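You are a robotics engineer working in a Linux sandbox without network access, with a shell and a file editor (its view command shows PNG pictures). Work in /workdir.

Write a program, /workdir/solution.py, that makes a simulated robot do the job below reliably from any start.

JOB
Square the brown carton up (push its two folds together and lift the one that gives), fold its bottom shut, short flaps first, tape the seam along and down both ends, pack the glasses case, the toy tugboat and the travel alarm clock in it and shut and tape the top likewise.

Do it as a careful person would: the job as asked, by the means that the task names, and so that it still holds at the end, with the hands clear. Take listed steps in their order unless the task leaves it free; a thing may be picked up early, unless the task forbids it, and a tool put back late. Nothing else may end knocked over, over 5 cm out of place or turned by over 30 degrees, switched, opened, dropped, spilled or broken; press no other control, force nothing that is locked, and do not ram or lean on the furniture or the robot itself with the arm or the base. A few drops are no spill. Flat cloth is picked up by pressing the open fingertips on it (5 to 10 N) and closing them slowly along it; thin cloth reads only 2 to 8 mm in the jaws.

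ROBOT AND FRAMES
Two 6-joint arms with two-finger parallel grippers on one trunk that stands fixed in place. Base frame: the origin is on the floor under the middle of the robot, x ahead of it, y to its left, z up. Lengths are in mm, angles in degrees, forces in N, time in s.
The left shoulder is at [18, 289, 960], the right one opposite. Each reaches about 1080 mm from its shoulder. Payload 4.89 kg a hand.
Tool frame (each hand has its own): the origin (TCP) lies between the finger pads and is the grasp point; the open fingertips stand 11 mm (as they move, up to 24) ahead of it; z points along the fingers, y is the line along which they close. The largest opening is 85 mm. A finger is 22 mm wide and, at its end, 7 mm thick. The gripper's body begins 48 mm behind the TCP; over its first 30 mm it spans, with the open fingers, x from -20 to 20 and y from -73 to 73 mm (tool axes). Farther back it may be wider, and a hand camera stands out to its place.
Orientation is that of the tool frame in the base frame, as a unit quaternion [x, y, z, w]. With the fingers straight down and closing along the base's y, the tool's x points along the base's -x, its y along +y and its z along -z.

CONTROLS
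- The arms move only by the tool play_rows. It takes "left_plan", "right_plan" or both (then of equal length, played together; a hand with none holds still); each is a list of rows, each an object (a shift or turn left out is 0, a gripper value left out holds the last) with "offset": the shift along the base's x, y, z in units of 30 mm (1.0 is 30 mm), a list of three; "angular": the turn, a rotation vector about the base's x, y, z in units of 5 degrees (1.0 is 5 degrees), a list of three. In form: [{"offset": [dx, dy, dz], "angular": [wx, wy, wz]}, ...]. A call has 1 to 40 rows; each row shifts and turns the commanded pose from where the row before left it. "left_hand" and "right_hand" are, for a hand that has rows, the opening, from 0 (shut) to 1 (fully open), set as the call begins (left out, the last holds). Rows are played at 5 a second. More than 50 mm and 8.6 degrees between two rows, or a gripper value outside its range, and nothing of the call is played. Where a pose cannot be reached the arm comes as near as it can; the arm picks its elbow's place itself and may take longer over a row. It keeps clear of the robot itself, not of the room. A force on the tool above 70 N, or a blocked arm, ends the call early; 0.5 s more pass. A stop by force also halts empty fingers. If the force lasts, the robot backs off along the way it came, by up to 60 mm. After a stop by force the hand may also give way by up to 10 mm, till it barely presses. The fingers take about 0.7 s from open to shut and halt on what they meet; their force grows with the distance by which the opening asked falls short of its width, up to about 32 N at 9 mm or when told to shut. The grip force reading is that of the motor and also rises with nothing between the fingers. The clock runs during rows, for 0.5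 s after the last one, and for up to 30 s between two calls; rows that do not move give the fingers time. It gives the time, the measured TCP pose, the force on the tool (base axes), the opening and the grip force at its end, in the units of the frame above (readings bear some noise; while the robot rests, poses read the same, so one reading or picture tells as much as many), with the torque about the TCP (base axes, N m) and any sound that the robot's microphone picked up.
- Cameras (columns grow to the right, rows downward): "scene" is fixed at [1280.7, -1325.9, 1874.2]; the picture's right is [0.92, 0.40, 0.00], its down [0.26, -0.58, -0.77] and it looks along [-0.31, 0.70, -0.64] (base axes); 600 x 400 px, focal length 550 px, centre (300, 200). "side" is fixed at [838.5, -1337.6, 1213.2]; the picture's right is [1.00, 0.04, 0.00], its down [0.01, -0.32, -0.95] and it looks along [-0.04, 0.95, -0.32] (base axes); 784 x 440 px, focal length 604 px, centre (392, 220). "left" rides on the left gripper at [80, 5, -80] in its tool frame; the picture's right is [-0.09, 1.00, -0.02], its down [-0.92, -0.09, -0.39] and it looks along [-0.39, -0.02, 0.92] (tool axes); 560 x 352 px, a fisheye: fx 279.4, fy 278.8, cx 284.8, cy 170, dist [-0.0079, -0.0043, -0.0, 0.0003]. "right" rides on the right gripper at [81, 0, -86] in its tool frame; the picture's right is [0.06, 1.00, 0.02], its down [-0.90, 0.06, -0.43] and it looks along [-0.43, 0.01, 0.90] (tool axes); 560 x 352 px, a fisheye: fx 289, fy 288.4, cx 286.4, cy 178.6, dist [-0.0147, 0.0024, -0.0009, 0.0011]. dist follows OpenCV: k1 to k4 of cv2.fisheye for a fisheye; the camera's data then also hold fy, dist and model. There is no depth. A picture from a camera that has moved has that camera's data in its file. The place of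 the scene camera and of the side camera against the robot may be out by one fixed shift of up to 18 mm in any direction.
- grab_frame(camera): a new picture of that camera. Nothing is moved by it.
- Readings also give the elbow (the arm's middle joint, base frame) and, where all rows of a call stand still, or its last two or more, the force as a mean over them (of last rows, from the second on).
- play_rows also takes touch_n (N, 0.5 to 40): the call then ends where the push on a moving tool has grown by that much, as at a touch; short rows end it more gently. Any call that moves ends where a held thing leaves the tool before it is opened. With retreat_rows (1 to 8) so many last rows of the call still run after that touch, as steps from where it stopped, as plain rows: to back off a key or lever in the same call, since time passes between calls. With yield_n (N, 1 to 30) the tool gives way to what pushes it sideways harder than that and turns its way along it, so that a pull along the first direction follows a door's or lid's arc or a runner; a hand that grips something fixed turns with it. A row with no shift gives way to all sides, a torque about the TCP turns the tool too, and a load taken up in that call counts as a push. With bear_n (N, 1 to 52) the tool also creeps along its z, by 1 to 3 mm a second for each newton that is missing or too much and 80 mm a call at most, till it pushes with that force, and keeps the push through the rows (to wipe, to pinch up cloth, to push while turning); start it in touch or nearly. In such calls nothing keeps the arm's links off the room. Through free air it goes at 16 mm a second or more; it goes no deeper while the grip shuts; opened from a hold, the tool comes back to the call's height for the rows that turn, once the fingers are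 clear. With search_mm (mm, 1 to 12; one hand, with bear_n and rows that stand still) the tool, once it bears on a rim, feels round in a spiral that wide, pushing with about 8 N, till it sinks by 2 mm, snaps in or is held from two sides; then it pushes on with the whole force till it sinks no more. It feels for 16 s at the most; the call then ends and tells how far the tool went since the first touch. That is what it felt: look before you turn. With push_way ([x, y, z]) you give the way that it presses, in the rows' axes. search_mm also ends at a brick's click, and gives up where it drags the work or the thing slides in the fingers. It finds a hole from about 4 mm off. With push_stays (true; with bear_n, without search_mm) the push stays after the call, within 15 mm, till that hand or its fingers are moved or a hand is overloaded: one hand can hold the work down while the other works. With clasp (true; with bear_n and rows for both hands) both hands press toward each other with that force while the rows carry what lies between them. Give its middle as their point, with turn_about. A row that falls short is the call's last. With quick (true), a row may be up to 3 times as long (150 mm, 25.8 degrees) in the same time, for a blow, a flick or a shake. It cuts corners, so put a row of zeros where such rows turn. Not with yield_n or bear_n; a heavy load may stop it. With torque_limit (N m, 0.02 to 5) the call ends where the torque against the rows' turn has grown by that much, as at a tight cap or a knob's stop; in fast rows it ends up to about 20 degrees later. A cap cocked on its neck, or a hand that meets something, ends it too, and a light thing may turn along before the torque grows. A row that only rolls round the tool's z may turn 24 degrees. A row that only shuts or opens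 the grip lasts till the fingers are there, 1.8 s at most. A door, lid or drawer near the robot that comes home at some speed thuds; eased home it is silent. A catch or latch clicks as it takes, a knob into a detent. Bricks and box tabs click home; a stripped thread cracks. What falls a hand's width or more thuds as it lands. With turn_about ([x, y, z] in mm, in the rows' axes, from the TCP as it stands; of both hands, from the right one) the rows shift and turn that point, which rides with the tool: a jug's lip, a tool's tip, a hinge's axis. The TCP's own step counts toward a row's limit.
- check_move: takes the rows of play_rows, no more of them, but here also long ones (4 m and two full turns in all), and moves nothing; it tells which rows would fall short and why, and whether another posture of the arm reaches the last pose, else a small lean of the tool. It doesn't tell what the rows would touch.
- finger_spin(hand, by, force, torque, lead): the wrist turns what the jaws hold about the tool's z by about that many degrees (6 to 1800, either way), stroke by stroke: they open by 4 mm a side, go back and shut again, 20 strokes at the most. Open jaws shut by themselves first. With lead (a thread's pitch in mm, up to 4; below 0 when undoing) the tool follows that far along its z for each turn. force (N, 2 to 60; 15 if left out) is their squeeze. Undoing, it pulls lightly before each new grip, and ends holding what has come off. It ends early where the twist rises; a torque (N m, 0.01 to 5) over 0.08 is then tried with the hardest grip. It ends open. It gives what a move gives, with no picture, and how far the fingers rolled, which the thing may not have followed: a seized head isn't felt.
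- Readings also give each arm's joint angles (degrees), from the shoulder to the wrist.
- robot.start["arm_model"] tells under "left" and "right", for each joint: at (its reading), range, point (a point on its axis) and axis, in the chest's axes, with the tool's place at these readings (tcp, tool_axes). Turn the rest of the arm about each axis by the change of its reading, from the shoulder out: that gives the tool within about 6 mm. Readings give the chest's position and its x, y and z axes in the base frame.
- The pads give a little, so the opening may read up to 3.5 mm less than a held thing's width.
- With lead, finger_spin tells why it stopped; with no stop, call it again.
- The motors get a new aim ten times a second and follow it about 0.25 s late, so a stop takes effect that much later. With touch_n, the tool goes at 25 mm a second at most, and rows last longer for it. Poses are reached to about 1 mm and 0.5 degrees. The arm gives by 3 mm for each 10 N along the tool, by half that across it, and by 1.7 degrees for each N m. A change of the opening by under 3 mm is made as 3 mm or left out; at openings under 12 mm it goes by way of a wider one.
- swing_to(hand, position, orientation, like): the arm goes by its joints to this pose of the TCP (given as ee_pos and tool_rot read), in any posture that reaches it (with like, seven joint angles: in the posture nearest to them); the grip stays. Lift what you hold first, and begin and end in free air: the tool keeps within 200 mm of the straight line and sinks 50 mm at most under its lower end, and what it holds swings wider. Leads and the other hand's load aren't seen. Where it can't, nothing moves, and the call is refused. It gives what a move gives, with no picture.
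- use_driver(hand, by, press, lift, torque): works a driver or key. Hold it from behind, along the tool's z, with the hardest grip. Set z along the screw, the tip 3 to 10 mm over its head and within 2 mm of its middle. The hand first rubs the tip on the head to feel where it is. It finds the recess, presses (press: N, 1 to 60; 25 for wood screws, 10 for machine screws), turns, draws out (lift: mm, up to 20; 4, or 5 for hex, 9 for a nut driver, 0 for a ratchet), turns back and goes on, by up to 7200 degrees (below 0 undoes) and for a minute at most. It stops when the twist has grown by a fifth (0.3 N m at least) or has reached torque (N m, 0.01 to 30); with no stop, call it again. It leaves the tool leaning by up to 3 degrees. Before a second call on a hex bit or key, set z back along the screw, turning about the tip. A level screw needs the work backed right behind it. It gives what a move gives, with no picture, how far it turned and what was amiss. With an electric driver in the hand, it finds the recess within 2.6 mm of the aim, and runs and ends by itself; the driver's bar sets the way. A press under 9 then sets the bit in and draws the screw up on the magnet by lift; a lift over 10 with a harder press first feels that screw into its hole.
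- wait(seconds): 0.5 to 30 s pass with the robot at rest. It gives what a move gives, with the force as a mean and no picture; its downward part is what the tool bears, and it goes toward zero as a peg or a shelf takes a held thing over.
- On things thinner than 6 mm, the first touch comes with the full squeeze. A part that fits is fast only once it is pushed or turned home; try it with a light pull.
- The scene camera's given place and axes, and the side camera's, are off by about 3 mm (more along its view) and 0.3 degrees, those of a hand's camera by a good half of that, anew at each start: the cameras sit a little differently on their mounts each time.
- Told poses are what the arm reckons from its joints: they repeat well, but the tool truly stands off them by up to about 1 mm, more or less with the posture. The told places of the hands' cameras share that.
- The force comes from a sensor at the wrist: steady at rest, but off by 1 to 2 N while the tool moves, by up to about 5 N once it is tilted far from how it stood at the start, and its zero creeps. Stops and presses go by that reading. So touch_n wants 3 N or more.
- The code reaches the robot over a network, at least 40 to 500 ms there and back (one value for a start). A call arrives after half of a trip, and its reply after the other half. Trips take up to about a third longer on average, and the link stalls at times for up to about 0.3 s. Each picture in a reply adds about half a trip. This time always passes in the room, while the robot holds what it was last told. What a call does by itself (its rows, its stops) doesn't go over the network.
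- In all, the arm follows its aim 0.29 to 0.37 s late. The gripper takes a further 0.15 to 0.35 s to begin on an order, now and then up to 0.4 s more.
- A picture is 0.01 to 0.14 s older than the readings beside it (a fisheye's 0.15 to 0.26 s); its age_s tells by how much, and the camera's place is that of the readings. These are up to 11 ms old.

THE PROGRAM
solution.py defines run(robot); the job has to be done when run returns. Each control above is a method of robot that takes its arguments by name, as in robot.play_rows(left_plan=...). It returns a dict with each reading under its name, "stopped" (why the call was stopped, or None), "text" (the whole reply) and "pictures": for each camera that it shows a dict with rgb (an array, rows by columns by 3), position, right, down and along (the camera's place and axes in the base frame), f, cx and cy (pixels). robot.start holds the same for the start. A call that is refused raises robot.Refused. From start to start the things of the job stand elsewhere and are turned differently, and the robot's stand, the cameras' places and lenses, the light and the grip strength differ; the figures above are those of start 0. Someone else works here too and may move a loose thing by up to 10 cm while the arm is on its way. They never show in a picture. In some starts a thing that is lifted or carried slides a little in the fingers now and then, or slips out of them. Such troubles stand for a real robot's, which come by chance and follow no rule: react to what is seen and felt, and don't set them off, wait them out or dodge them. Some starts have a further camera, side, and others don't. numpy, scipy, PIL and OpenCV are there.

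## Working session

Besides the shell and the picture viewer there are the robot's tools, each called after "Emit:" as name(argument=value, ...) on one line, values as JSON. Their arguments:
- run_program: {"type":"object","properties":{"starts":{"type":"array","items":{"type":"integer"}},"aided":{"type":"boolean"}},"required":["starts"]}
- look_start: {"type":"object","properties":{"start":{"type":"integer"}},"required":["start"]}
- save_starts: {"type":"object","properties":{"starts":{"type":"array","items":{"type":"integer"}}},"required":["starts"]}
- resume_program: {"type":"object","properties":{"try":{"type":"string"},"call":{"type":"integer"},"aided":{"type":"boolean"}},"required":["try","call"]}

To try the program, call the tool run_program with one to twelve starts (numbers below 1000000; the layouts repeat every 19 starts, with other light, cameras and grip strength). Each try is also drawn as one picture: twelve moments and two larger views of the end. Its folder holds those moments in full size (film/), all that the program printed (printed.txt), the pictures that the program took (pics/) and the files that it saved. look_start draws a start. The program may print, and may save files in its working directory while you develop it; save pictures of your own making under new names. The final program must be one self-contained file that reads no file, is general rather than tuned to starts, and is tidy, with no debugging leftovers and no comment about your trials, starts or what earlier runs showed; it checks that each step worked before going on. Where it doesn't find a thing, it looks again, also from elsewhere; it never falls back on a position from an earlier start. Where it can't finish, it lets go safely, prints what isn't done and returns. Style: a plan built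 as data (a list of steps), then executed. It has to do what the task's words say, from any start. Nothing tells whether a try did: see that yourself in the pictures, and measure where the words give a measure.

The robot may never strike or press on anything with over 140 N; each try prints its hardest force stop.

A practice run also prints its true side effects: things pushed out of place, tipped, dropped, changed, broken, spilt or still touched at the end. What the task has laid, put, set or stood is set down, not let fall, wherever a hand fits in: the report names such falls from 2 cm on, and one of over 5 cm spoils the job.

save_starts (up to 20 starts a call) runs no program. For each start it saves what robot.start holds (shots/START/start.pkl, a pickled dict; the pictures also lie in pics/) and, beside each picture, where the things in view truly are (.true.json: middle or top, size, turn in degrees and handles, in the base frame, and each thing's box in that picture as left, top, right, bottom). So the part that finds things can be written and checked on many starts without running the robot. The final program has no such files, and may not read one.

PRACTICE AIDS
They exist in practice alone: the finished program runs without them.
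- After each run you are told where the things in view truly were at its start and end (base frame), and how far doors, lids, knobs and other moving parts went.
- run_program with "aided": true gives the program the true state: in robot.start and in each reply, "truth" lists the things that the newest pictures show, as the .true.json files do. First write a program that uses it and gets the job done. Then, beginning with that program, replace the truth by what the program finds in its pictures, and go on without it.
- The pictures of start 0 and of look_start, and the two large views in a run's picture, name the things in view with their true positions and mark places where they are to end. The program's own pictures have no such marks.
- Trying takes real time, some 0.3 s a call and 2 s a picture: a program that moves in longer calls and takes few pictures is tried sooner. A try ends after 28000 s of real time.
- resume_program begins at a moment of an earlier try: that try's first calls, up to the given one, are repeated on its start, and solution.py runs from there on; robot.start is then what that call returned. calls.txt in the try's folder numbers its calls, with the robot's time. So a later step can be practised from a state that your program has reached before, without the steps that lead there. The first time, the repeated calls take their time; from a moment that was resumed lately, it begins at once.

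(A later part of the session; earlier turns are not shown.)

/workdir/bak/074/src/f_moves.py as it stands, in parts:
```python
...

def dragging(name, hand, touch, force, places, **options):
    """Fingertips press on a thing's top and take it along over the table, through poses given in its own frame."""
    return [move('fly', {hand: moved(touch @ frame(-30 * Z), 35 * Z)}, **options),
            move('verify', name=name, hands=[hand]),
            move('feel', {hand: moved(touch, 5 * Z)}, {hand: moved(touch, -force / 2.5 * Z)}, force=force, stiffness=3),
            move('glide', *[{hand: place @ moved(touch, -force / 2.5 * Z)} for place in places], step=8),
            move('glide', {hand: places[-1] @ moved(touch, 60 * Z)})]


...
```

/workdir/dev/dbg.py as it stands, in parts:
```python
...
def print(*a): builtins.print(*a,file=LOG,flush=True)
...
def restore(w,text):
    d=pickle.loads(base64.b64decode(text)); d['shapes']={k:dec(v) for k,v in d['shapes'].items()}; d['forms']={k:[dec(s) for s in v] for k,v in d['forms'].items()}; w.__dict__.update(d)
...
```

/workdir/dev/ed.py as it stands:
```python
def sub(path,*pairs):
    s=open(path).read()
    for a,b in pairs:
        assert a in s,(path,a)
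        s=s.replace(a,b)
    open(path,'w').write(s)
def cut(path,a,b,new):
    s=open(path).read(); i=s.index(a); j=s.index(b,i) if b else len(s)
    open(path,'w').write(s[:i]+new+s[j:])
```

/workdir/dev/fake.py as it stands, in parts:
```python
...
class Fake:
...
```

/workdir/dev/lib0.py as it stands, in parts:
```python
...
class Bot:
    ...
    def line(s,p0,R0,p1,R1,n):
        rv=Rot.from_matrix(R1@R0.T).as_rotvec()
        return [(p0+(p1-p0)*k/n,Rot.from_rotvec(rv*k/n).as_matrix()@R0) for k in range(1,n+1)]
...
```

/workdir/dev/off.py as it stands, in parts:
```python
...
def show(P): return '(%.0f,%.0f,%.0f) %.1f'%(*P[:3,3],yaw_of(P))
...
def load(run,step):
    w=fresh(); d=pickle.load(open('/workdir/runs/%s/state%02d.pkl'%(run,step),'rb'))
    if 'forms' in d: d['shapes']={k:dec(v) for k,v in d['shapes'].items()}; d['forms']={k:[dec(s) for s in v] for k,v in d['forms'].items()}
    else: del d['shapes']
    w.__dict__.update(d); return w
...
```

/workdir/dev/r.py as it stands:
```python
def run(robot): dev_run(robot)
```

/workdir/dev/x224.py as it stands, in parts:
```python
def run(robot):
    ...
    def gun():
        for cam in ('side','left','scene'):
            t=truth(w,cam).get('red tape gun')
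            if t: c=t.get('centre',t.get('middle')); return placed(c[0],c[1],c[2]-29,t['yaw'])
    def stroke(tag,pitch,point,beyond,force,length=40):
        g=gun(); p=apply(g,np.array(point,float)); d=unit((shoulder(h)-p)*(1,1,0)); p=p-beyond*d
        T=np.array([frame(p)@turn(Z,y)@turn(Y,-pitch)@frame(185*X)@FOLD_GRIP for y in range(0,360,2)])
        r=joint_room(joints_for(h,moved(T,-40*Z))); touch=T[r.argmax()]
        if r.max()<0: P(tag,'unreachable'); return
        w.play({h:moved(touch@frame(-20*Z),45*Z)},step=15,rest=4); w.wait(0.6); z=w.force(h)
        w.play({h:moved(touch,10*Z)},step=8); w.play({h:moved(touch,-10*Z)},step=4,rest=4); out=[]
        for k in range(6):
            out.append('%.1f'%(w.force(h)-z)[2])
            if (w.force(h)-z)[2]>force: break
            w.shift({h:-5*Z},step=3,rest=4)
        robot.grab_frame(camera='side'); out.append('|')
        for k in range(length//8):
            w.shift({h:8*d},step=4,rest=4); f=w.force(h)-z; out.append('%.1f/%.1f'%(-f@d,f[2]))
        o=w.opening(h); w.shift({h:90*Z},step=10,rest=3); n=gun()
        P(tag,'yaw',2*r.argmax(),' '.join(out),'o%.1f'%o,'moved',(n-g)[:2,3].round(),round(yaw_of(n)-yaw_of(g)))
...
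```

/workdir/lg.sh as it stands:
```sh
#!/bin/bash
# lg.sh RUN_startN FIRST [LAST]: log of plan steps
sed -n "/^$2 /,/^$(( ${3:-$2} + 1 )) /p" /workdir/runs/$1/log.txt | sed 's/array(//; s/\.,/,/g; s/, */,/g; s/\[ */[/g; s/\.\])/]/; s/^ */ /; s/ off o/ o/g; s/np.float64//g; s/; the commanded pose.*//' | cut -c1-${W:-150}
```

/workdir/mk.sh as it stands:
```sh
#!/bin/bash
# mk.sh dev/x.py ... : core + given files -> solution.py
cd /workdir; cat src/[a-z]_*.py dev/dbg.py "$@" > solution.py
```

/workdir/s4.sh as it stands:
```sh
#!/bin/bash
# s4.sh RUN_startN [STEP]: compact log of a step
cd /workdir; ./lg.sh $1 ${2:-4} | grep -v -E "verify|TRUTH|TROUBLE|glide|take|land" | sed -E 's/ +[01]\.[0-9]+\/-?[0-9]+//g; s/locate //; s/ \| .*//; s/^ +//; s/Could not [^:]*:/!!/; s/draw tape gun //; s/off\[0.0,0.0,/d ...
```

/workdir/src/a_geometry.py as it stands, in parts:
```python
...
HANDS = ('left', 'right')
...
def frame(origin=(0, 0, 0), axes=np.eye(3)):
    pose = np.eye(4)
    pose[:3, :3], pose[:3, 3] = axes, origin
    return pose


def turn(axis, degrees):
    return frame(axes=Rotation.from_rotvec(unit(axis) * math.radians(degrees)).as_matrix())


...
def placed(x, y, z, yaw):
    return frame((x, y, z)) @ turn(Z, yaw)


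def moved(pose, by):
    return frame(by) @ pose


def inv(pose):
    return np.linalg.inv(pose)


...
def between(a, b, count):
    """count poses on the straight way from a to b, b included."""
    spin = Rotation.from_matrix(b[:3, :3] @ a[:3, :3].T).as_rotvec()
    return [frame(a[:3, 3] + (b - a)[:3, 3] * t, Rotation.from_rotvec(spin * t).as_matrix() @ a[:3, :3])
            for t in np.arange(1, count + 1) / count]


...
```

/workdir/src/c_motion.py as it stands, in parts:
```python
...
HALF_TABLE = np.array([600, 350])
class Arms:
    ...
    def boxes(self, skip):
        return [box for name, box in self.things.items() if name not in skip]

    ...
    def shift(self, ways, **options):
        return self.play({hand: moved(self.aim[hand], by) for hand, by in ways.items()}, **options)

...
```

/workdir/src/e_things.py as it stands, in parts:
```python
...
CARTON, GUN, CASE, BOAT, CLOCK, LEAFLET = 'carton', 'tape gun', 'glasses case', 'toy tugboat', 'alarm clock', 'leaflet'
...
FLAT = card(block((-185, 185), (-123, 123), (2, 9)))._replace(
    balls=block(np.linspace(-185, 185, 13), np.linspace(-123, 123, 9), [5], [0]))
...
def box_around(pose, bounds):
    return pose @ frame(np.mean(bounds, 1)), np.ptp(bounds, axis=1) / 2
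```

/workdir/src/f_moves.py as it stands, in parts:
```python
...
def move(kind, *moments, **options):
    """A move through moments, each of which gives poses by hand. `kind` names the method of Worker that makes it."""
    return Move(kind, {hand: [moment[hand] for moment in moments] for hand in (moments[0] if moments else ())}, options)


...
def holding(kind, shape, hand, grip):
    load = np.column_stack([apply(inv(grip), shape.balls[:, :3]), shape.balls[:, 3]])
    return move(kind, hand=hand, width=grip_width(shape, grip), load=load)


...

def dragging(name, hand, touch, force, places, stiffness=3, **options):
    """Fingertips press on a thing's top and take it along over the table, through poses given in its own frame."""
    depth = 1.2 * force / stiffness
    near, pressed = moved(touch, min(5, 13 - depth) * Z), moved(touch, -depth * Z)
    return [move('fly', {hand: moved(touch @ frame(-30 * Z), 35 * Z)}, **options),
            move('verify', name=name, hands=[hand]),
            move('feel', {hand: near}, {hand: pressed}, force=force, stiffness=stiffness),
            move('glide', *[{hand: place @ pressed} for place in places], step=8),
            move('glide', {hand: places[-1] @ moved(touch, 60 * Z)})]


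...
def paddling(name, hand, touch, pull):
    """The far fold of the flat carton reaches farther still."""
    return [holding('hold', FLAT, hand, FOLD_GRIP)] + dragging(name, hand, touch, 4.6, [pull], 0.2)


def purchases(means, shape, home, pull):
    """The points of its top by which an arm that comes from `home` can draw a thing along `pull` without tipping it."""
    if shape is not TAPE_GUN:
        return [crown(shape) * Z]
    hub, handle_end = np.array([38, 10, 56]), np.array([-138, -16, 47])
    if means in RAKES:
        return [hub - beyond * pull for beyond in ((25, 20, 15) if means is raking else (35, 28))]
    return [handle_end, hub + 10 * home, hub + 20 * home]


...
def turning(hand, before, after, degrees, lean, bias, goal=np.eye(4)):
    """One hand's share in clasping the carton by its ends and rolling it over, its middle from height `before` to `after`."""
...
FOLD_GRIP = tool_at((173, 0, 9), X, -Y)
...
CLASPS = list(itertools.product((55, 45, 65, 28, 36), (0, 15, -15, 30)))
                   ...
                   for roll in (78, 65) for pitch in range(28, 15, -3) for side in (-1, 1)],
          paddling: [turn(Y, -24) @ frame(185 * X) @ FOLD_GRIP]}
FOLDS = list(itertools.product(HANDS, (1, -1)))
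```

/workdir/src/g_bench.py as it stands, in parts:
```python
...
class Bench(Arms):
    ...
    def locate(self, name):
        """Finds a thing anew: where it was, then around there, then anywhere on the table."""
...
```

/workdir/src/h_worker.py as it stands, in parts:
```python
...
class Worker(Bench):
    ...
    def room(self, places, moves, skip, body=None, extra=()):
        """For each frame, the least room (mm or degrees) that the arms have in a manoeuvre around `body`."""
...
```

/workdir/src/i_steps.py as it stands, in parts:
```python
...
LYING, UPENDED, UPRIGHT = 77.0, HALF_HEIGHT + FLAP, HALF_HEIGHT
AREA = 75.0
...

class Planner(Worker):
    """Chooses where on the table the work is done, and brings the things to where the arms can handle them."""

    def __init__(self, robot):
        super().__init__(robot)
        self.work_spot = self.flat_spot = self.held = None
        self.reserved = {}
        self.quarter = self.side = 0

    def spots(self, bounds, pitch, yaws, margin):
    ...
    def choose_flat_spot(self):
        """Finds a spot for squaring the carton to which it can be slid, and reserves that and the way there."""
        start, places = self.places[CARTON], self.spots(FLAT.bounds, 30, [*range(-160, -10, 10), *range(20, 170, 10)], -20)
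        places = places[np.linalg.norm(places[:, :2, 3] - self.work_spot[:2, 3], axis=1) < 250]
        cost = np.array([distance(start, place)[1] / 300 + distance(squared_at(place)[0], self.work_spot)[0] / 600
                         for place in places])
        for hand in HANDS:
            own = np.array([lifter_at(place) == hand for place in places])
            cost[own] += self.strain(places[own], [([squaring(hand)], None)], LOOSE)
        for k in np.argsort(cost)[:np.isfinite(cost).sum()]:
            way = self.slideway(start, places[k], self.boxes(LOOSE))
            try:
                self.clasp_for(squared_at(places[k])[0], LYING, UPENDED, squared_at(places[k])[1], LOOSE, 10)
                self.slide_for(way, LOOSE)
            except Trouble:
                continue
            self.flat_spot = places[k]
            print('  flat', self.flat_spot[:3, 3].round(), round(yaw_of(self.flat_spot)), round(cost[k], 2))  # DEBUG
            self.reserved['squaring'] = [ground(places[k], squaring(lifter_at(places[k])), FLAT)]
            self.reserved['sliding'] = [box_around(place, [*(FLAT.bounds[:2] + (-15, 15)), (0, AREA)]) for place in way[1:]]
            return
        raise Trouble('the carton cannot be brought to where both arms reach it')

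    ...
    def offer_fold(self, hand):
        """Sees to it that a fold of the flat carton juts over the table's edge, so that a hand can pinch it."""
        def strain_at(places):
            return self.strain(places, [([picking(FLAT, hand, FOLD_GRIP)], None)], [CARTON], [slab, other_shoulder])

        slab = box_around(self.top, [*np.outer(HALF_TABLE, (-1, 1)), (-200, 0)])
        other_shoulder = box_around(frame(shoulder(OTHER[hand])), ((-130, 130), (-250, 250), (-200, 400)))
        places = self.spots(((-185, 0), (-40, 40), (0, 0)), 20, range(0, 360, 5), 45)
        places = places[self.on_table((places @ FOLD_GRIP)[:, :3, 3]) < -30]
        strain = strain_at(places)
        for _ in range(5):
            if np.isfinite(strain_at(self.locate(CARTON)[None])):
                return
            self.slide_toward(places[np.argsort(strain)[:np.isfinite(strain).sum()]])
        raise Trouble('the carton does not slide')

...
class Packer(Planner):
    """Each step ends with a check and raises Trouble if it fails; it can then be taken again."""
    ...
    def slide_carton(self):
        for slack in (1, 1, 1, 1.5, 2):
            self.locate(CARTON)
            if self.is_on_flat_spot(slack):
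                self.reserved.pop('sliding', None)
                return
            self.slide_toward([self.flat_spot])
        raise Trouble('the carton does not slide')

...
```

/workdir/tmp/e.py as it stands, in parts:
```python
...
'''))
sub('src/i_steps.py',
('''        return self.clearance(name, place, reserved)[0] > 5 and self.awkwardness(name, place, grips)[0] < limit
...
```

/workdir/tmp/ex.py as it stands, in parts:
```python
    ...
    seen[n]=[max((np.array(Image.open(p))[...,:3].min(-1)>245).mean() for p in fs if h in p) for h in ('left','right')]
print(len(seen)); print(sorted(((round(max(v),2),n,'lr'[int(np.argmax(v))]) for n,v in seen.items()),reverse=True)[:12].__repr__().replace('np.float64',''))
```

Emit:
resume_program(try="078_start224", call=186, aided=true)

```text
start 224: the program crashed; ended at 555 s after 4 calls; force stops 0; side effects: lp carton right is still touched; lp carton back is still touched; picture: runs/079_start224/film.png
truly, at the start (base frame, mm): brown carton middle [883.0, 82.0, 731.0], turned 119.0 degrees; glasses case middle [603.0, 250.0, 745.0], turned -145.0 degrees; brown carton inside top [919.0, 102.0, 808.0], turned 119.0 degrees; toy tugboat middle [703.0, -50.0, 751.0], turned 24.0 degrees; travel alarm clock middle [614.0, 59.0, 756.0], turned -160.0 degrees; brown carton right top flap middle [721.0, 205.0, 734.0], turned to -0.0 degrees (shut 90.0, open 0.0); brown carton back top flap middle [735.0, 172.0, 740.0], turned to 0.0 degrees (shut 90.0, open 0.0); brown carton right wall middle [794.0, 244.0, 734.0], turned to 2.0 degrees (shut 90.0, open 0.0); brown carton back wall middle [811.0, 213.0, 740.0], turned to 178.0 degrees (shut 90.0, open 0.0); leaflet middle [878.0, 473.0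, 862.0], turned 1.0 degrees; brown carton back bottom flap middle [886.0, 255.0, 740.0], turned to 0.0 degrees (shut 90.0, open 0.0)
truly, at the end (base frame, mm): brown carton middle [1306.0, 230.0, 874.0], turned -174.0 degrees; glasses case middle [464.0, 464.0, 745.0], turned -119.0 degrees; brown carton inside top [1333.0, 274.0, 944.0], turned -174.0 degrees; toy tugboat middle [582.0, 462.0, 751.0], turned 76.0 degrees; travel alarm clock middle [1009.0, 271.0, 756.0], turned 120.0 degrees; brown carton right wall middle [1139.0, 213.0, 951.0], turned to 2.0 degrees (shut 90.0, open 0.0); brown carton right bottom flap middle [1131.0, 295.0, 951.0], turned to -0.0 degrees (shut 90.0, open 0.0); brown carton back wall middle [1174.0, 216.0, 943.0], turned to 178.0 degrees (shut 90.0, open 0.0); brown carton right top flap middle [1147.0, 131.0, 951.0], turned to -0.0 degrees (shut 90.0, open 0.0); brown carton back bottom flap middle [1165.0, 302.0, 943.0], turned to 0.0 degrees (shut 90.0, open 0.0); brown carton back top flap middle [1182.0, 130.0, 942.0], turned to 0.4 degrees (shut 90.0, open 0.0); brown carton front bottom flap middle [1298.0, 315.0, 874.0], turned to 0.0 degrees (shut 90.0, open 0.0); brown carton front top flap middle [1315.0, 144.0, 874.0], turned to 0.0 degrees (shut 90.0, open 0.0); brown carton left wall middle [1341.0, 233.0, 866.0], turned to 2.0 degrees (shut 90.0, open 0.0); brown carton left bottom flap middle [1333.0, 315.0, 866.0], turned to 0.0 degrees (shut 90.0, open 0.0); brown carton left top flap middle [1349.0, 151.0, 865.0], turned to 0.3 degrees (shut 90.0, open 0.0)
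truly, parts that move: brown carton right top flap turns from 90 (shut) to 0 (open) degrees: -0 at the start, -0 to -0 on the way, -0 at the end; brown carton back top flap turns from 90 (shut) to 0 (open) degrees: 0 at the start, 0 to 0.4 on the way, 0.4 at the end; brown carton right wall turns from 90 (shut) to 0 (open) degrees: 2 at the start, 2 to 2 on the way, 2 at the end; brown carton back wall turns from 90 (shut) to 0 (open) degrees: 178 at the start, 178 to 178 on the way, 178 at the end; brown carton back bottom flap turns from 90 (shut) to 0 (open) degrees: 0 at the start, 0 to 0 on the way, 0 at the end; brown carton front top flap turns from 90 (shut) to 0 (open) degrees: 0 at the start, 0 to 0 on the way, 0 at the end; brown carton left top flap turns from 90 (shut) to 0 (open) degrees: 0 at the start, 0 to 0.3 on the way, 0.3 at the end; brown carton left wall turns from 90 (shut) to 0 (open) degrees: 2 at the start, 2 to 2 on the way, 2 at the end
Traceback (most recent call last):
  File "solution.py", line 2070, in run
    stroke('handle50',50,(-135,-16,47),0,5.5,32)
    ~~~~~~^^^^^^^^^^^^^^^^^^^^^^^^^^^^^^^^^^^^^^
  File "solution.py", line 2055, in stroke
    g=gun(); p=apply(g,np.array(point,float)); d=unit((shoulder(h)-p)*(1,1,0)); p=p-beyond*d
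               ~~~~~^^^^^^^^^^^^^^^^^^^^^^^^^
  File "solution.py", line 75, in apply
    return np.asarray(points, float) @ pose[:3, :3].T + pose[:3, 3]
                                       ~~~~^^^^^^^^
TypeError: 'NoneType' object is not subscriptable
```

```bash
cd /workdir && python3 - <<'E'
import sys; sys.path.insert(0,'dev')
from ed import sub
sub('dev/x224.py',("""t['yaw'])
    def stroke""","""t['yaw'])
        P('(unseen)'); return G[0]
    G=[placed(1364,222,729,26)]
    def stroke"""),("g=gun(); p=","g=G[0]; p="),("w.shift({h:90*Z},step=10,rest=3); n=gun()","w.shift({h:90*Z},step=10); w.shift({h:60*Z+60*d},step=20,rest=3); n=G[0]=gun()"))
E
./mk.sh dev/x224.py
```

```text
(no output)
```

Emit:
resume_program(try="078_start224", call=186, aided=true)

```text
start 224: the program ran to its end; ended at 655 s after 54 calls; force stops 0; side effects: lp carton right is still touched; lp carton back is still touched; picture: runs/080_start224/film.png
truly, at the start (base frame, mm): brown carton middle [883.0, 82.0, 731.0], turned 119.0 degrees; glasses case middle [603.0, 250.0, 745.0], turned -145.0 degrees; brown carton inside top [919.0, 102.0, 808.0], turned 119.0 degrees; toy tugboat middle [703.0, -50.0, 751.0], turned 24.0 degrees; travel alarm clock middle [614.0, 59.0, 756.0], turned -160.0 degrees; brown carton right top flap middle [721.0, 205.0, 734.0], turned to -0.0 degrees (shut 90.0, open 0.0); brown carton back top flap middle [735.0, 172.0, 740.0], turned to 0.0 degrees (shut 90.0, open 0.0); brown carton right wall middle [794.0, 244.0, 734.0], turned to 2.0 degrees (shut 90.0, open 0.0); brown carton back wall middle [811.0, 213.0, 740.0], turned to 178.0 degrees (shut 90.0, open 0.0); leaflet middle [878.0, 473.0, 862.0],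 turned 1.0 degrees; brown carton back bottom flap middle [886.0, 255.0, 740.0], turned to 0.0 degrees (shut 90.0, open 0.0)
truly, at the end (base frame, mm): brown carton middle [1266.0, 259.0, 949.0], turned 173.0 degrees; glasses case middle [464.0, 464.0, 745.0], turned -119.0 degrees; brown carton inside top [1301.0, 297.0, 1020.0], turned 173.0 degrees; toy tugboat middle [582.0, 462.0, 751.0], turned 76.0 degrees; travel alarm clock middle [1009.0, 271.0, 756.0], turned 120.0 degrees; brown carton right wall middle [1098.0, 280.0, 1024.0], turned to 2.0 degrees (shut 90.0, open 0.0); brown carton right bottom flap middle [1108.0, 362.0, 1024.0], turned to -0.0 degrees (shut 90.0, open 0.0); brown carton back wall middle [1132.0, 276.0, 1016.0], turned to 178.0 degrees (shut 90.0, open 0.0); brown carton right top flap middle [1087.0, 198.0, 1023.0], turned to -0.0 degrees (shut 90.0, open 0.0); brown carton back bottom flap middle [1143.0, 361.0, 1017.0], turned to 0.0 degrees (shut 90.0, open 0.0); brown carton back top flap middle [1121.0, 190.0, 1015.0], turned to 0.4 degrees (shut 90.0, open 0.0); brown carton front bottom flap middle [1277.0, 345.0, 949.0], turned to 0.0 degrees (shut 90.0, open 0.0); brown carton front top flap middle [1255.0, 174.0, 948.0], turned to 0.0 degrees (shut 90.0, open 0.0); brown carton left wall middle [1300.0, 255.0, 941.0], turned to 2.0 degrees (shut 90.0, open 0.0); brown carton left bottom flap middle [1311.0, 337.0, 941.0], turned to 0.0 degrees (shut 90.0, open 0.0); brown carton left top flap middle [1290.0, 173.0, 940.0], turned to 0.3 degrees (shut 90.0, open 0.0)
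truly, parts that move: brown carton right top flap turns from 90 (shut) to 0 (open) degrees: -0 at the start, -0 to -0 on the way, -0 at the end; brown carton back top flap turns from 90 (shut) to 0 (open) degrees: 0 at the start, 0 to 0.4 on the way, 0.4 at the end; brown carton right wall turns from 90 (shut) to 0 (open) degrees: 2 at the start, 2 to 2 on the way, 2 at the end; brown carton back wall turns from 90 (shut) to 0 (open) degrees: 178 at the start, 178 to 178 on the way, 178 at the end; brown carton back bottom flap turns from 90 (shut) to 0 (open) degrees: 0 at the start, 0 to 0 on the way, 0 at the end; brown carton right bottom flap turns from 90 (shut) to 0 (open) degrees: -0 at the start, -0 to -0 on the way, -0 at the end; brown carton front bottom flap turns from 90 (shut) to 0 (open) degrees: 0 at the start, 0 to 0 on the way, 0 at the end; brown carton front top flap turns from 90 (shut) to 0 (open) degrees: 0 at the start, 0 to 0 on the way, 0 at the end
(unseen)
handle50 yaw 166 4.0 5.4 6.0 | 0.7/4.4 0.7/3.4 0.5/2.9 1.0/2.6 o8.4 moved [0. 0.] 0
(unseen)
knob32 yaw 172 2.1 3.2 3.8 4.6 | 0.9/2.7 0.8/2.9 1.1/2.9 1.8/2.4 1.5/2.7 o8.7 moved [0. 0.] 0
(unseen)
rim24 yaw 172 1.6 2.0 2.8 3.7 4.6 | 0.8/3.5 0.4/3.1 0.7/3.2 0.8/3.3 0.9/3.0 o8.7 moved [0. 0.] 0
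knob38 unreachable
rim32 unreachable
```

```bash
cd /workdir; ls runs/080_start224/pics | grep side.png | tr '\n' ' '; cat > dev/sd.py <<'E'
import sys,glob
from PIL import Image,ImageDraw
F=sorted(glob.glob('/workdir/runs/%s/pics/*_side.png'%sys.argv[1])); o=Image.new('RGB',(2*600,300*((len(F)+1)//2)))
for k,f in enumerate(F):
    a=Image.open(f).crop((440,130,640,230)).resize((600,300),Image.LANCZOS); d=ImageDraw.Draw(a)
    for x in range(0,600,60): d.line((x,285,x,300),fill='yellow')
    d.line((0,0,600,0),fill='white'); o.paste(a,(600*(k%2),300*(k//2)))
o.save('/tmp/a.png')
E
python3 dev/sd.py 080_start224
```

```text
234_side.png 242_side.png 252_side.png 261_side.png 272_side.png 281_side.png 
```

View /tmp/a.png

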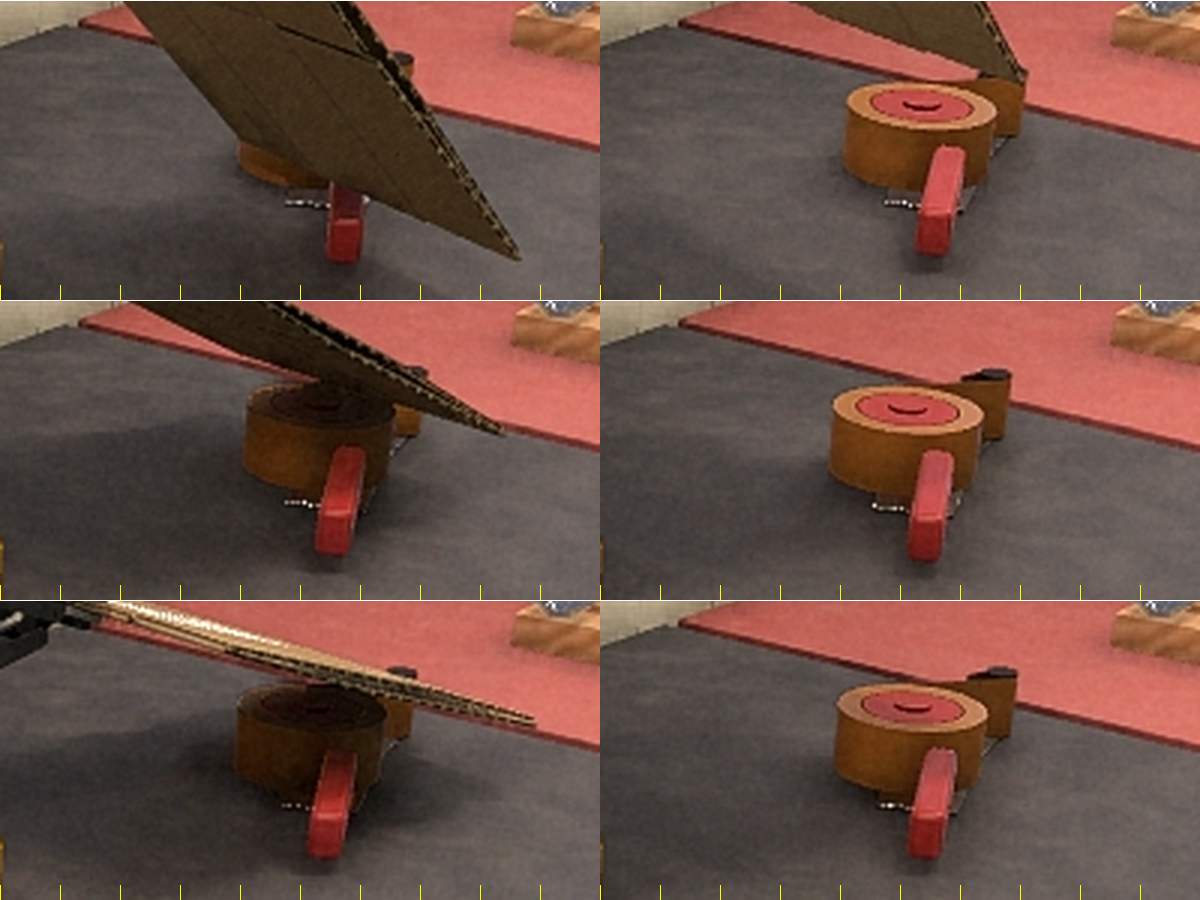

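```bash
cd /workdir && python3 - <<'E'
import sys; sys.path.insert(0,'dev')
from ed import sub
sub('src/f_moves.py',
("force, places, stiffness=3, **options):","force, places, **options):"),
("""    depth = 1.2 * force / stiffness
    near, pressed = moved(touch, min(5, 13 - depth) * Z), moved(touch, -depth * Z)
""","""    pressed = moved(touch, -force / 2.5 * Z)
"""),
("move('feel', {hand: near}, {hand: pressed}, force=force, stiffness=stiffness)","move('feel', {hand: moved(touch, 5 * Z)}, {hand: pressed}, force=force, stiffness=3)"),
('''    """The far fold of the flat carton reaches farther still."""
    return [holding('hold', FLAT, hand, FOLD_GRIP)] + dragging(name, hand, touch, 4.6, [pull], 0.2)
''','''    """The flat carton reaches farther still: bent down on the gun's hub, its far fold catches the knob there."""
    pressed = moved(touch, -30 * Z)
    return [holding('hold', FLAT, hand, FOLD_GRIP),
            move('fly', {hand: moved(touch @ frame(-30 * Z), 35 * Z)}),
            move('verify', name=name, hands=[hand]),
            *[move('glide', {hand: pose}, step=5) for pose in (moved(touch, 5 * Z), pressed, pull @ pressed)],
            move('glide', {hand: pull @ moved(touch, 60 * Z)})]
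'''),
("else (35, 28))]","else (24, 18, 12))]"),
("paddling: [turn(Y, -24)","paddling: [turn(Y, -32)"))
sub('src/i_steps.py',
("""            self.reserved['sliding'] = [box_around(place, [*(FLAT.bounds[:2] + (-15, 15)), (0, AREA)]) for place in way[1:]]
""","""            self.reserved['sliding'] = lane(way[1:])
"""),
("""class Planner(Worker):
""","""def lane(way):
    \"\"\"The part of the table over which the flat carton slides, as boxes.\"\"\"
    return [box_around(place, [*(FLAT.bounds[:2] + (-15, 15)), (0, AREA)]) for place in way]


class Planner(Worker):
"""),
("np.outer(HALF_TABLE, (-1, 1))","np.outer(HALF_TABLE + 8, (-1, 1))"),
("""        for _ in range(5):
            if np.isfinite(strain_at(self.locate(CARTON)[None])):
                return
""","""        for _ in range(10):
            if np.isfinite(strain_at(self.locate(CARTON)[None])):
                self.reserved['sliding'] = lane(between(self.places[CARTON], self.flat_spot, 10))
                return
"""),
("for slack in (1, 1, 1, 1.5, 2):","for slack in (1, 1, 1, 1.5) + (2,) * 6:"))
E
V=1 python3 dev/kine.py 15 2>&1 | cut -c1-630; cat dev/mg.py | cut -c1-200 | head -30
```

```text
15 ok sim 1337 cpu 30 work [592 79 729.] -35 2.76; flat [571 108 729.] 120 0.11; park glasses case right [500 436 729.] -135 0.76; park toy tugboat left [985 303 729.] 60 1.65; park alarm clock left [437 524 729.] -90 1.75; draw tape gun paddling left by (-126,31) to 1190; draw tape gun paddling left by (-129,-14) to 1064; park tape gun left [1022  94 729.] 30 2.25; park tape gun right [992 93 729.] 45 0.68; x160; x159; x62; x35; x41; x8; x142; x173; x148; park toy tugboat left [926 271 729.] 45 0.43; x58; x34; x35; x7
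"""Monte Carlo for the gun: mg.py layout MODE count. MODE d: noisy draws in step 4; o: gun dropped overturned; u: dropped upright"""
import sys,copy
N,MODE,CNT=int(sys.argv[1]),sys.argv[2],int(sys.argv[3]); del sys.argv[1:]; exec(open('/workdir/dev/kine.py').read())
f=Fake(globals(),pickle.load(open('/workdir/shots/%d/start.pkl'%N,'rb'))); w=K(f); w.n=N; res=[]
def clone(w):
    f=w.robot; w.robot=None; memo={id(s):s for s in KNOWN}; v=copy.deepcopy(w,memo); w.robot=f; v.robot=copy.copy(f); v.robot.P=dict(f.P); v.robot.o=dict(f.o); return v
D=K.draw
def noisy(s,name):
    a=s.places[name]; D(s,name); b=s.places[name]
    s.note(name,moved(a,(b-a)[:3,3]*rng.uniform(0.5,1)+(*rng.normal(0,5,2),0))@turn_about(np.array([38,10,0]),Z,rng.normal(0,9)))
K.draw=noisy
H=K.turn_gun_over
def over(s):
    r=H(s); print('OVER'*r); return r
K.turn_gun_over=over
for i,(text,step,*a) in enumerate(PLAN):
    step=getattr(K,step.__name__); rng=np.random.default_rng(0)
    if i in ((4,) if MODE=='d' else (10,19)):
        for k in range(CNT):
            v=clone(w); rng=np.random.default_rng(100*i+k); out=io.StringIO()
            while 1:
                P=moved(w.places[GUN],apply(turn(Z,rng.uniform(0,360)),rng.uniform(0,10 if MODE=='d' else 200)*X))@turn(Z,rng.normal(0,1 if MODE=='d' else 50))
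                if v.clearance(GUN,P[None],v.boxes([GUN]))[0]>0 and v.on_table(P[:3,3])>40: break
            v.note(GUN,P,OVERTURNED_GUN if MODE=='o' else FALLEN_GUNS[1+k%2] if MODE=='e' else TAPE_GUN); t=time.time()
            with contextlib.redirect_stdout(out):
                try: v.fetch(GUN); e=''
                except Trouble as x: Q=v.places[GUN]; e='[%s %s r%.0f]'%(str(x).replace('the ','').replace('tape gun','')[:38],show(Q),min(np.linalg.norm((Q[:3,3]-shoulder(h))[:2]) for h in HANDS)); p
            c=''.join('O' if 'OVER' in l else 'L' if 'lay flat' in l else 'r' if 'raking' in l else 'd' if 'draw' in l else 'P' if 'park tape' in l else 'p' if 'park' in l else '' for l in out.getvalu
            res.append((c or '.')+e)
        if MODE=='d' or i==19: break
```

```bash
cd /workdir && timeout 560 python3 dev/mg.py 15 d 10 2>&1 | cut -c1-900; ./mk.sh dev/r.py
```

```text
15 d ddddP dddd dddP dddP dddP dddd ddddd dddP dddddP ddPP
```

Emit:
run_program(starts=[224,262,243], aided=true)

```text
start 224: the program ran to its end; ended at 1505 s after 524 calls; force stops 0; side effects: none; picture: runs/081_start224/film.png
truly, at the start (base frame, mm): brown carton middle [883.0, 82.0, 731.0], turned 119.0 degrees; glasses case middle [603.0, 250.0, 745.0], turned -145.0 degrees; brown carton inside top [919.0, 102.0, 808.0], turned 119.0 degrees; toy tugboat middle [703.0, -50.0, 751.0], turned 24.0 degrees; travel alarm clock middle [614.0, 59.0, 756.0], turned -160.0 degrees; brown carton right top flap middle [721.0, 205.0, 734.0], turned to -0.0 degrees (shut 90.0, open 0.0); brown carton back top flap middle [735.0, 172.0, 740.0], turned to 0.0 degrees (shut 90.0, open 0.0); brown carton right wall middle [794.0, 244.0, 734.0], turned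 to 2.0 degrees (shut 90.0, open 0.0); brown carton back wall middle [811.0, 213.0, 740.0], turned to 178.0 degrees (shut 90.0, open 0.0); leaflet middle [878.0, 473.0, 862.0], turned 1.0 degrees; brown carton back bottom flap middle [886.0, 255.0, 740.0], turned to 0.0 degrees (shut 90.0, open 0.0)
truly, at the end (base frame, mm): brown carton middle [607.0, 78.0, 731.0], turned 145.0 degrees; glasses case middle [464.0, 464.0, 745.0], turned -120.0 degrees; brown carton inside top [631.0, 113.0, 808.0], turned 145.0 degrees; toy tugboat middle [582.0, 462.0, 751.0], turned 76.0 degrees; travel alarm clock middle [857.0, 266.0, 756.0], turned 120.0 degrees; brown carton back bottom flap middle [657.0, 149.0, 885.0], turned to 0.3 degrees (shut 90.0, open 0.0); brown carton back wall middle [607.0, 78.0, 885.0], turned to 90.1 degrees (shut 90.0, open 0.0); brown carton back top flap middle [558.0, 7.0, 884.0], turned to 0.5 degrees (shut 90.0, open 0.0); brown carton right bottom flap middle [562.0, 210.0, 808.0], turned to -0.1 degrees (shut 90.0, open 0.0); brown carton right wall middle [515.0, 142.0, 808.0], turned to 89.9 degrees (shut 90.0, open 0.0)
truly, parts that move: brown carton right top flap turns from 90 (shut) to 0 (open) degrees: -0 at the start, -0.1 to -0 on the way, -0.1 at the end; brown carton back top flap turns from 90 (shut) to 0 (open) degrees: 0 at the start, 0 to 0.5 on the way, 0.5 at the end; brown carton right wall turns from 90 (shut) to 0 (open) degrees: 2 at the start, 2 to 134.9 on the way, 89.9 at the end; brown carton back wall turns from 90 (shut) to 0 (open) degrees: 178 at the start, 45.1 to 178 on the way, 90.1 at the end; brown carton back bottom flap turns from 90 (shut) to 0 (open) degrees: 0 at the start, 0 to 0.3 on the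 way, 0.3 at the end; brown carton front top flap turns from 90 (shut) to 0 (open) degrees: 0 at the start, 0 to 0.7 on the way, 0.6 at the end; brown carton left top flap turns from 90 (shut) to 0 (open) degrees: 0 at the start, 0 to 0.4 on the way, 0.3 at the end; brown carton left wall turns from 90 (shut) to 0 (open) degrees: 2 at the start, 2 to 134.9 on the way, 89.9 at the end
T 2 the glasses case has moved
T 6 the arms have no room for this
T 6 the arms have no room for this
T 6 the arms have no room for this
T 6 the arms have no room for this
T 6 the arms have no room for this
T 6 the arms have no room for this
T 6 the arms have no room for this
T 6 the arms have no room for this
GAVE UP

start 262: the program ran to its end; ended at 2116 s after 702 calls; force stops 0; side effects: none; picture: runs/081_start262/film.png
truly, at the start (base frame, mm): brown carton middle [883.0, 82.0, 731.0], turned 119.0 degrees; glasses case middle [603.0, 251.0, 745.0], turned -145.0 degrees; brown carton inside top [919.0, 102.0, 808.0], turned 119.0 degrees; toy tugboat middle [703.0, -49.0, 751.0], turned 24.0 degrees; travel alarm clock middle [614.0, 59.0, 756.0], turned -160.0 degrees; brown carton right top flap middle [721.0, 205.0, 734.0], turned to -0.0 degrees (shut 90.0, open 0.0); brown carton back top flap middle [735.0, 172.0, 740.0], turned to 0.0 degrees (shut 90.0, open 0.0); leaflet middle [877.0, 473.0, 862.0], turned 1.0 degrees; brown carton back wall middle [811.0, 214.0, 740.0], turned to 178.0 degrees (shut 90.0, open 0.0); brown carton left top flap middle [827.0, 12.0, 738.0], turned to 0.0 degrees (shut 90.0, open 0.0); brown carton front top flap middle [807.0, 41.0, 731.0], turned to 0.0 degrees (shut 90.0, open 0.0)
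truly, at the end (base frame, mm): brown carton middle [550.0, 16.0, 779.0], turned 145.0 degrees; glasses case middle [547.0, 61.0, 752.0], turned -38.0 degrees; brown carton inside top [594.0, 80.0, 737.0], turned 145.0 degrees; toy tugboat middle [602.0, 115.0, 757.0], turned 146.0 degrees; travel alarm clock middle [664.0, 32.0, 764.0], turned 56.0 degrees; brown carton right top flap middle [533.0, 122.0, 823.0], turned to 90.0 degrees (shut 90.0, open 0.0); brown carton back top flap middle [616.0, 111.0, 827.0], turned to 90.3 degrees (shut 90.0, open 0.0)
truly, parts that move: brown carton right top flap turns from 90 (shut) to 0 (open) degrees: -0 at the start, -0 to 121.4 on the way, 90 at the end; brown carton back top flap turns from 90 (shut) to 0 (open) degrees: 0 at the start, 0 to 90.3 on the way, 90.3 at the end; brown carton back wall turns from 90 (shut) to 0 (open) degrees: 178 at the start, 45.2 to 178 on the way, 90.1 at the end; brown carton left top flap turns from 90 (shut) to 0 (open) degrees: 0 at the start, 0 to 123.9 on the way, 90 at the end; brown carton front top flap turns from 90 (shut) to 0 (open) degrees: 0 at the start, 0 to 90.3 on the way, 90.2 at the end; brown carton left wall turns from 90 (shut) to 0 (open) degrees: 2 at the start, 2 to 134.8 on the way, 89.9 at the end; brown carton back bottom flap turns from 90 (shut) to 0 (open) degrees: 0 at the start, 0 to 90.3 on the way, 90 at the end; brown carton front bottom flap turns from 90 (shut) to 0 (open) degrees: 0 at the start, 0 to 90.3 on the way, 90 at the end

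start 243: the program ran to its end; ended at 2332 s after 779 calls; force stops 0; side effects: none; picture: runs/081_start243/film.png
truly, at the start (base frame, mm): brown carton middle [883.0, 82.0, 731.0], turned 119.0 degrees; glasses case middle [603.0, 251.0, 745.0], turned -145.0 degrees; brown carton inside top [919.0, 102.0, 808.0], turned 119.0 degrees; toy tugboat middle [703.0, -49.0, 751.0], turned 24.0 degrees; travel alarm clock middle [614.0, 59.0, 756.0], turned -160.0 degrees; brown carton right top flap middle [721.0, 205.0, 734.0], turned to -0.0 degrees (shut 90.0, open 0.0); brown carton back top flap middle [735.0, 172.0, 740.0], turned to 0.0 degrees (shut 90.0, open 0.0); brown carton left top flap middle [827.0, 12.0, 738.0], turned to 0.0 degrees (shut 90.0, open 0.0); brown carton front top flap middle [807.0, 41.0, 731.0], turned to 0.0 degrees (shut 90.0, open 0.0); brown carton back wall middle [811.0, 214.0, 740.0], turned to 178.0 degrees (shut 90.0, open 0.0)
truly, at the end (base frame, mm): brown carton middle [548.0, 18.0, 779.0], turned 145.0 degrees; glasses case middle [547.0, 62.0, 752.0], turned -38.0 degrees; brown carton inside top [592.0, 81.0, 737.0], turned 145.0 degrees; toy tugboat middle [602.0, 116.0, 757.0], turned 147.0 degrees; travel alarm clock middle [661.0, 31.0, 764.0], turned 56.0 degrees; brown carton right top flap middle [532.0, 123.0, 823.0], turned to 90.0 degrees (shut 90.0, open 0.0); brown carton back top flap middle [614.0, 113.0, 827.0], turned to 90.3 degrees (shut 90.0, open 0.0)
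truly, parts that move: brown carton right top flap turns from 90 (shut) to 0 (open) degrees: -0 at the start, -0.1 to 122.1 on the way, 90 at the end; brown carton back top flap turns from 90 (shut) to 0 (open) degrees: 0 at the start, 0 to 90.3 on the way, 90.3 at the end; brown carton left top flap turns from 90 (shut) to 0 (open) degrees: 0 at the start, 0 to 122.1 on the way, 90 at the end; brown carton front top flap turns from 90 (shut) to 0 (open) degrees: 0 at the start, 0 to 90.3 on the way, 90.2 at the end; brown carton back wall turns from 90 (shut) to 0 (open) degrees: 178 at the start, 45 to 178 on the way, 90.2 at the end; brown carton left wall turns from 90 (shut) to 0 (open) degrees: 2 at the start, 2 to 135 on the way, 89.8 at the end; brown carton back bottom flap turns from 90 (shut) to 0 (open) degrees: 0 at the start, 0 to 90.3 on the way, 90 at the end; brown carton front bottom flap turns from 90 (shut) to 0 (open) degrees: 0 at the start, -0.1 to 90.3 on the way, 90 at the end
```

```bash
cd /workdir; mkdir -p bak/081 && cp -r src bak/081/; for s in 224 262 243; do echo "== $s"; ./s4.sh 081_start$s | sed -E 's/feel [^;]*;//g; s/carton \([^;]*;/c/g'; done; ./s4.sh 081_start224 5 | sed -E 's/feel [^;]*;//g'; ./s4.sh 081_start224 1; cat > /tmp/q.py <<'E'
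exec(open('/workdir/dev/off.py').read())
sys.path.insert(0,'/workdir/dev'); from fake import Fake
import base64
for run in ('081_start224','081_start262','081_start243'):
    w=Packer(Fake(globals(),pickle.load(open('/workdir/shots/15/start.pkl','rb')))); restore(w,base64.b64encode(open('/workdir/runs/%s/state06.pkl'%run,'rb').read()))
    P=w.places[CARTON]; goal=inv(P)@w.work_spot; builtins.print(run,show(P),show(w.work_spot),'gun',show(w.places[GUN]),'clock',show(w.places[CLOCK]))
    for deg,after in ((w.quarter,UPENDED),(0,LYING)):
      for h in HANDS:
        builtins.print(' ',deg,h,{n.split()[-1]:round(max(w.room(P[None],turning(h,LYING,after,deg,*c,goal),[CARTON,n])[0] for c in CLASPS),1) for n in w.things})
E
python3 /tmp/q.py 2>&1 | sed 's/np.float64//g' | cut -c1-200
```

```text
== 224
4 bring the tape gun within reach t333.3;gun (1372,223) 26
paddling left by (-126,32) to 1198;cccccccgun (1279,240) 33
paddling left by (-129,16) to 1102;cgun (1191,245) 40;gun (1191,245) 40
fingering left by (-100,-84) to 1064;gun (1093,166) 41;clock (1011,271) 31
park alarm clock left [861. 266. 728.] 30 1.35;gun (1093,166) 41
fingering left by (-123,43) to 935;gun (1008,159) 15;gun (1009,157) 15
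park tape gun left [985. 150. 728.] 45 0.54;gun (985,149) 46;5 square the carton up t835.2;
== 262
4 bring the tape gun within reach t296.6;gun (1368,222) 25
paddling left by (-126,33) to 1193;ccccccccgun (1291,239) 30;gun (1291,239) 30
paddling left by (-128,-22) to 1121;cgun (1198,225) 35
fingering left by (-106,-75) to 1067;gun (1094,153) 36
fingering left by (-125,-36) to 958;gun (977,115) 33;5 square the carton up t762.8;
== 243
4 bring the tape gun within reach t282.7;gun (1363,224) 26
paddling left by (-126,32) to 1188;ccccccccgun (1292,237) 31;gun (1294,237) 31
paddling left by (-128,-24) to 1125;cgun (1250,229) 32;gun (1251,230) 31
paddling left by (-128,20) to 1076;cgun (1214,229) 34;gun (1214,229) 34
fingering left by (-126,-31) to 1052;gun (1096,195) 31;clock (1015,275) 29
fingering left by (-81,-101) to 1009;gun (1014,94) 31;5 square the carton up t884.9;
5 square the carton up t835.2;carton (555,-15) 53;carton (515,129) -164;carton (514,132) -164;carton (561,127) -22;carton (564,135) 125;dwell l F[0.1,0.1,1.0] o51;carton (598,91) 125;6 turn its bottom up t996.9;
1 choose where to work t43.7;work [607.  77. 728.] -35 2.65;flat [565. 135. 728.] 120 0.08;2 put aside what is in the way t43.7;
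Traceback (most recent call last):
  File "/tmp/q.py", line 5, in <module>
    w=Packer(Fake(globals(),pickle.load(open('/workdir/shots/15/start.pkl','rb')))); restore(w,base64.b64encode(open('/workdir/runs/%s/state06.pkl'%run,'rb').read()))
                                                                                     ^^^^^^^
NameError: name 'restore' is not defined
```

```bash
cd /workdir && sed -i "s#^import base64#exec(open('/workdir/dev/dbg.py').read())#" /tmp/q.py && python3 /tmp/q.py 2>&1 | sed 's/np.float64//g' | cut -c1-200; grep -A6 "^6 turn" runs/081_start224/log.txt | cut -c1-110
```

```text
081_start224 (598,91,728) -55.3 (607,77,728) -35.0 gun (985,149,728) 45.6 clock (861,266,728) 30.0
  90 left {'leaflet': (-1.7), 'wall': (21.2), 'case': (-1.7), 'tugboat': (-1.7), 'carton': (-1.7), 'clock': (-1.7), 'gun': (-1.7)}
  90 right {'leaflet': (17.1), 'wall': (17.1), 'case': (17.1), 'tugboat': (17.1), 'carton': (17.1), 'clock': (17.1), 'gun': (17.1)}
  0 left {'leaflet': (18.2), 'wall': (18.2), 'case': (18.2), 'tugboat': (18.2), 'carton': (18.2), 'clock': (18.2), 'gun': (18.2)}
  0 right {'leaflet': (25.0), 'wall': (25.0), 'case': (25.0), 'tugboat': (25.0), 'carton': (25.0), 'clock': (25.0), 'gun': (25.0)}
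081_start262 (608,61,728) -53.4 (592,81,728) -35.0 gun (977,115,728) 33.4 clock (1014,277,728) 30.3
  90 left {'leaflet': (19.2), 'gun': (19.2), 'wall': (19.2), 'case': (19.2), 'tugboat': (19.2), 'clock': (19.2), 'carton': (19.2)}
  90 right {'leaflet': (16.7), 'gun': (16.7), 'wall': (16.7), 'case': (16.7), 'tugboat': (16.7), 'clock': (16.7), 'carton': (16.7)}
  0 left {'leaflet': (15.8), 'gun': (15.8), 'wall': (15.8), 'case': (15.8), 'tugboat': (15.8), 'clock': (15.8), 'carton': (15.8)}
  0 right {'leaflet': (25.0), 'gun': (25.0), 'wall': (25.0), 'case': (25.0), 'tugboat': (25.0), 'clock': (25.0), 'carton': (25.0)}
081_start243 (607,56,728) -58.6 (592,81,728) -35.0 gun (1014,94,728) 31.4 clock (1015,275,728) 28.6
  90 left {'leaflet': (19.2), 'gun': (19.2), 'wall': (19.2), 'case': (19.2), 'tugboat': (19.2), 'clock': (19.2), 'carton': (19.2)}
  90 right {'leaflet': (21.5), 'gun': (21.5), 'wall': (21.5), 'case': (21.5), 'tugboat': (21.5), 'clock': (21.5), 'carton': (21.5)}
  0 left {'leaflet': (15.7), 'gun': (15.7), 'wall': (15.7), 'case': (15.7), 'tugboat': (15.7), 'clock': (15.7), 'carton': (15.7)}
  0 right {'leaflet': (25.0), 'gun': (25.0), 'wall': (25.0), 'case': (25.0), 'tugboat': (25.0), 'clock': (25.0), 'carton': (25.0)}
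6 turn its bottom up t996.9
  verify carton -0.14
    glide l F[-0.2,-0.1,0.1] off o51 | r F[0.3,-0.0,-0.1] off o51  t1012
    feel l F[-13.0,0.6,0.8] off[1.7,0.0,0.0] o51 | r F[12.9,0.1,-0.8] off[-1.7,-0.0,0.0] o52  t1021
    glide l F[-11.9,-3.8,-0.3] off o51 | r F[11.6,4.0,0.2] off o52  t1026
    glide l F[-10.5,-3.2,1.0] off o51 | r F[10.4,3.6,0.1] off o51  t1028
    glide l F[-0.2,0.2,-0.0] off o51 | r F[0.7,0.2,0.6] off o51  t1030
```

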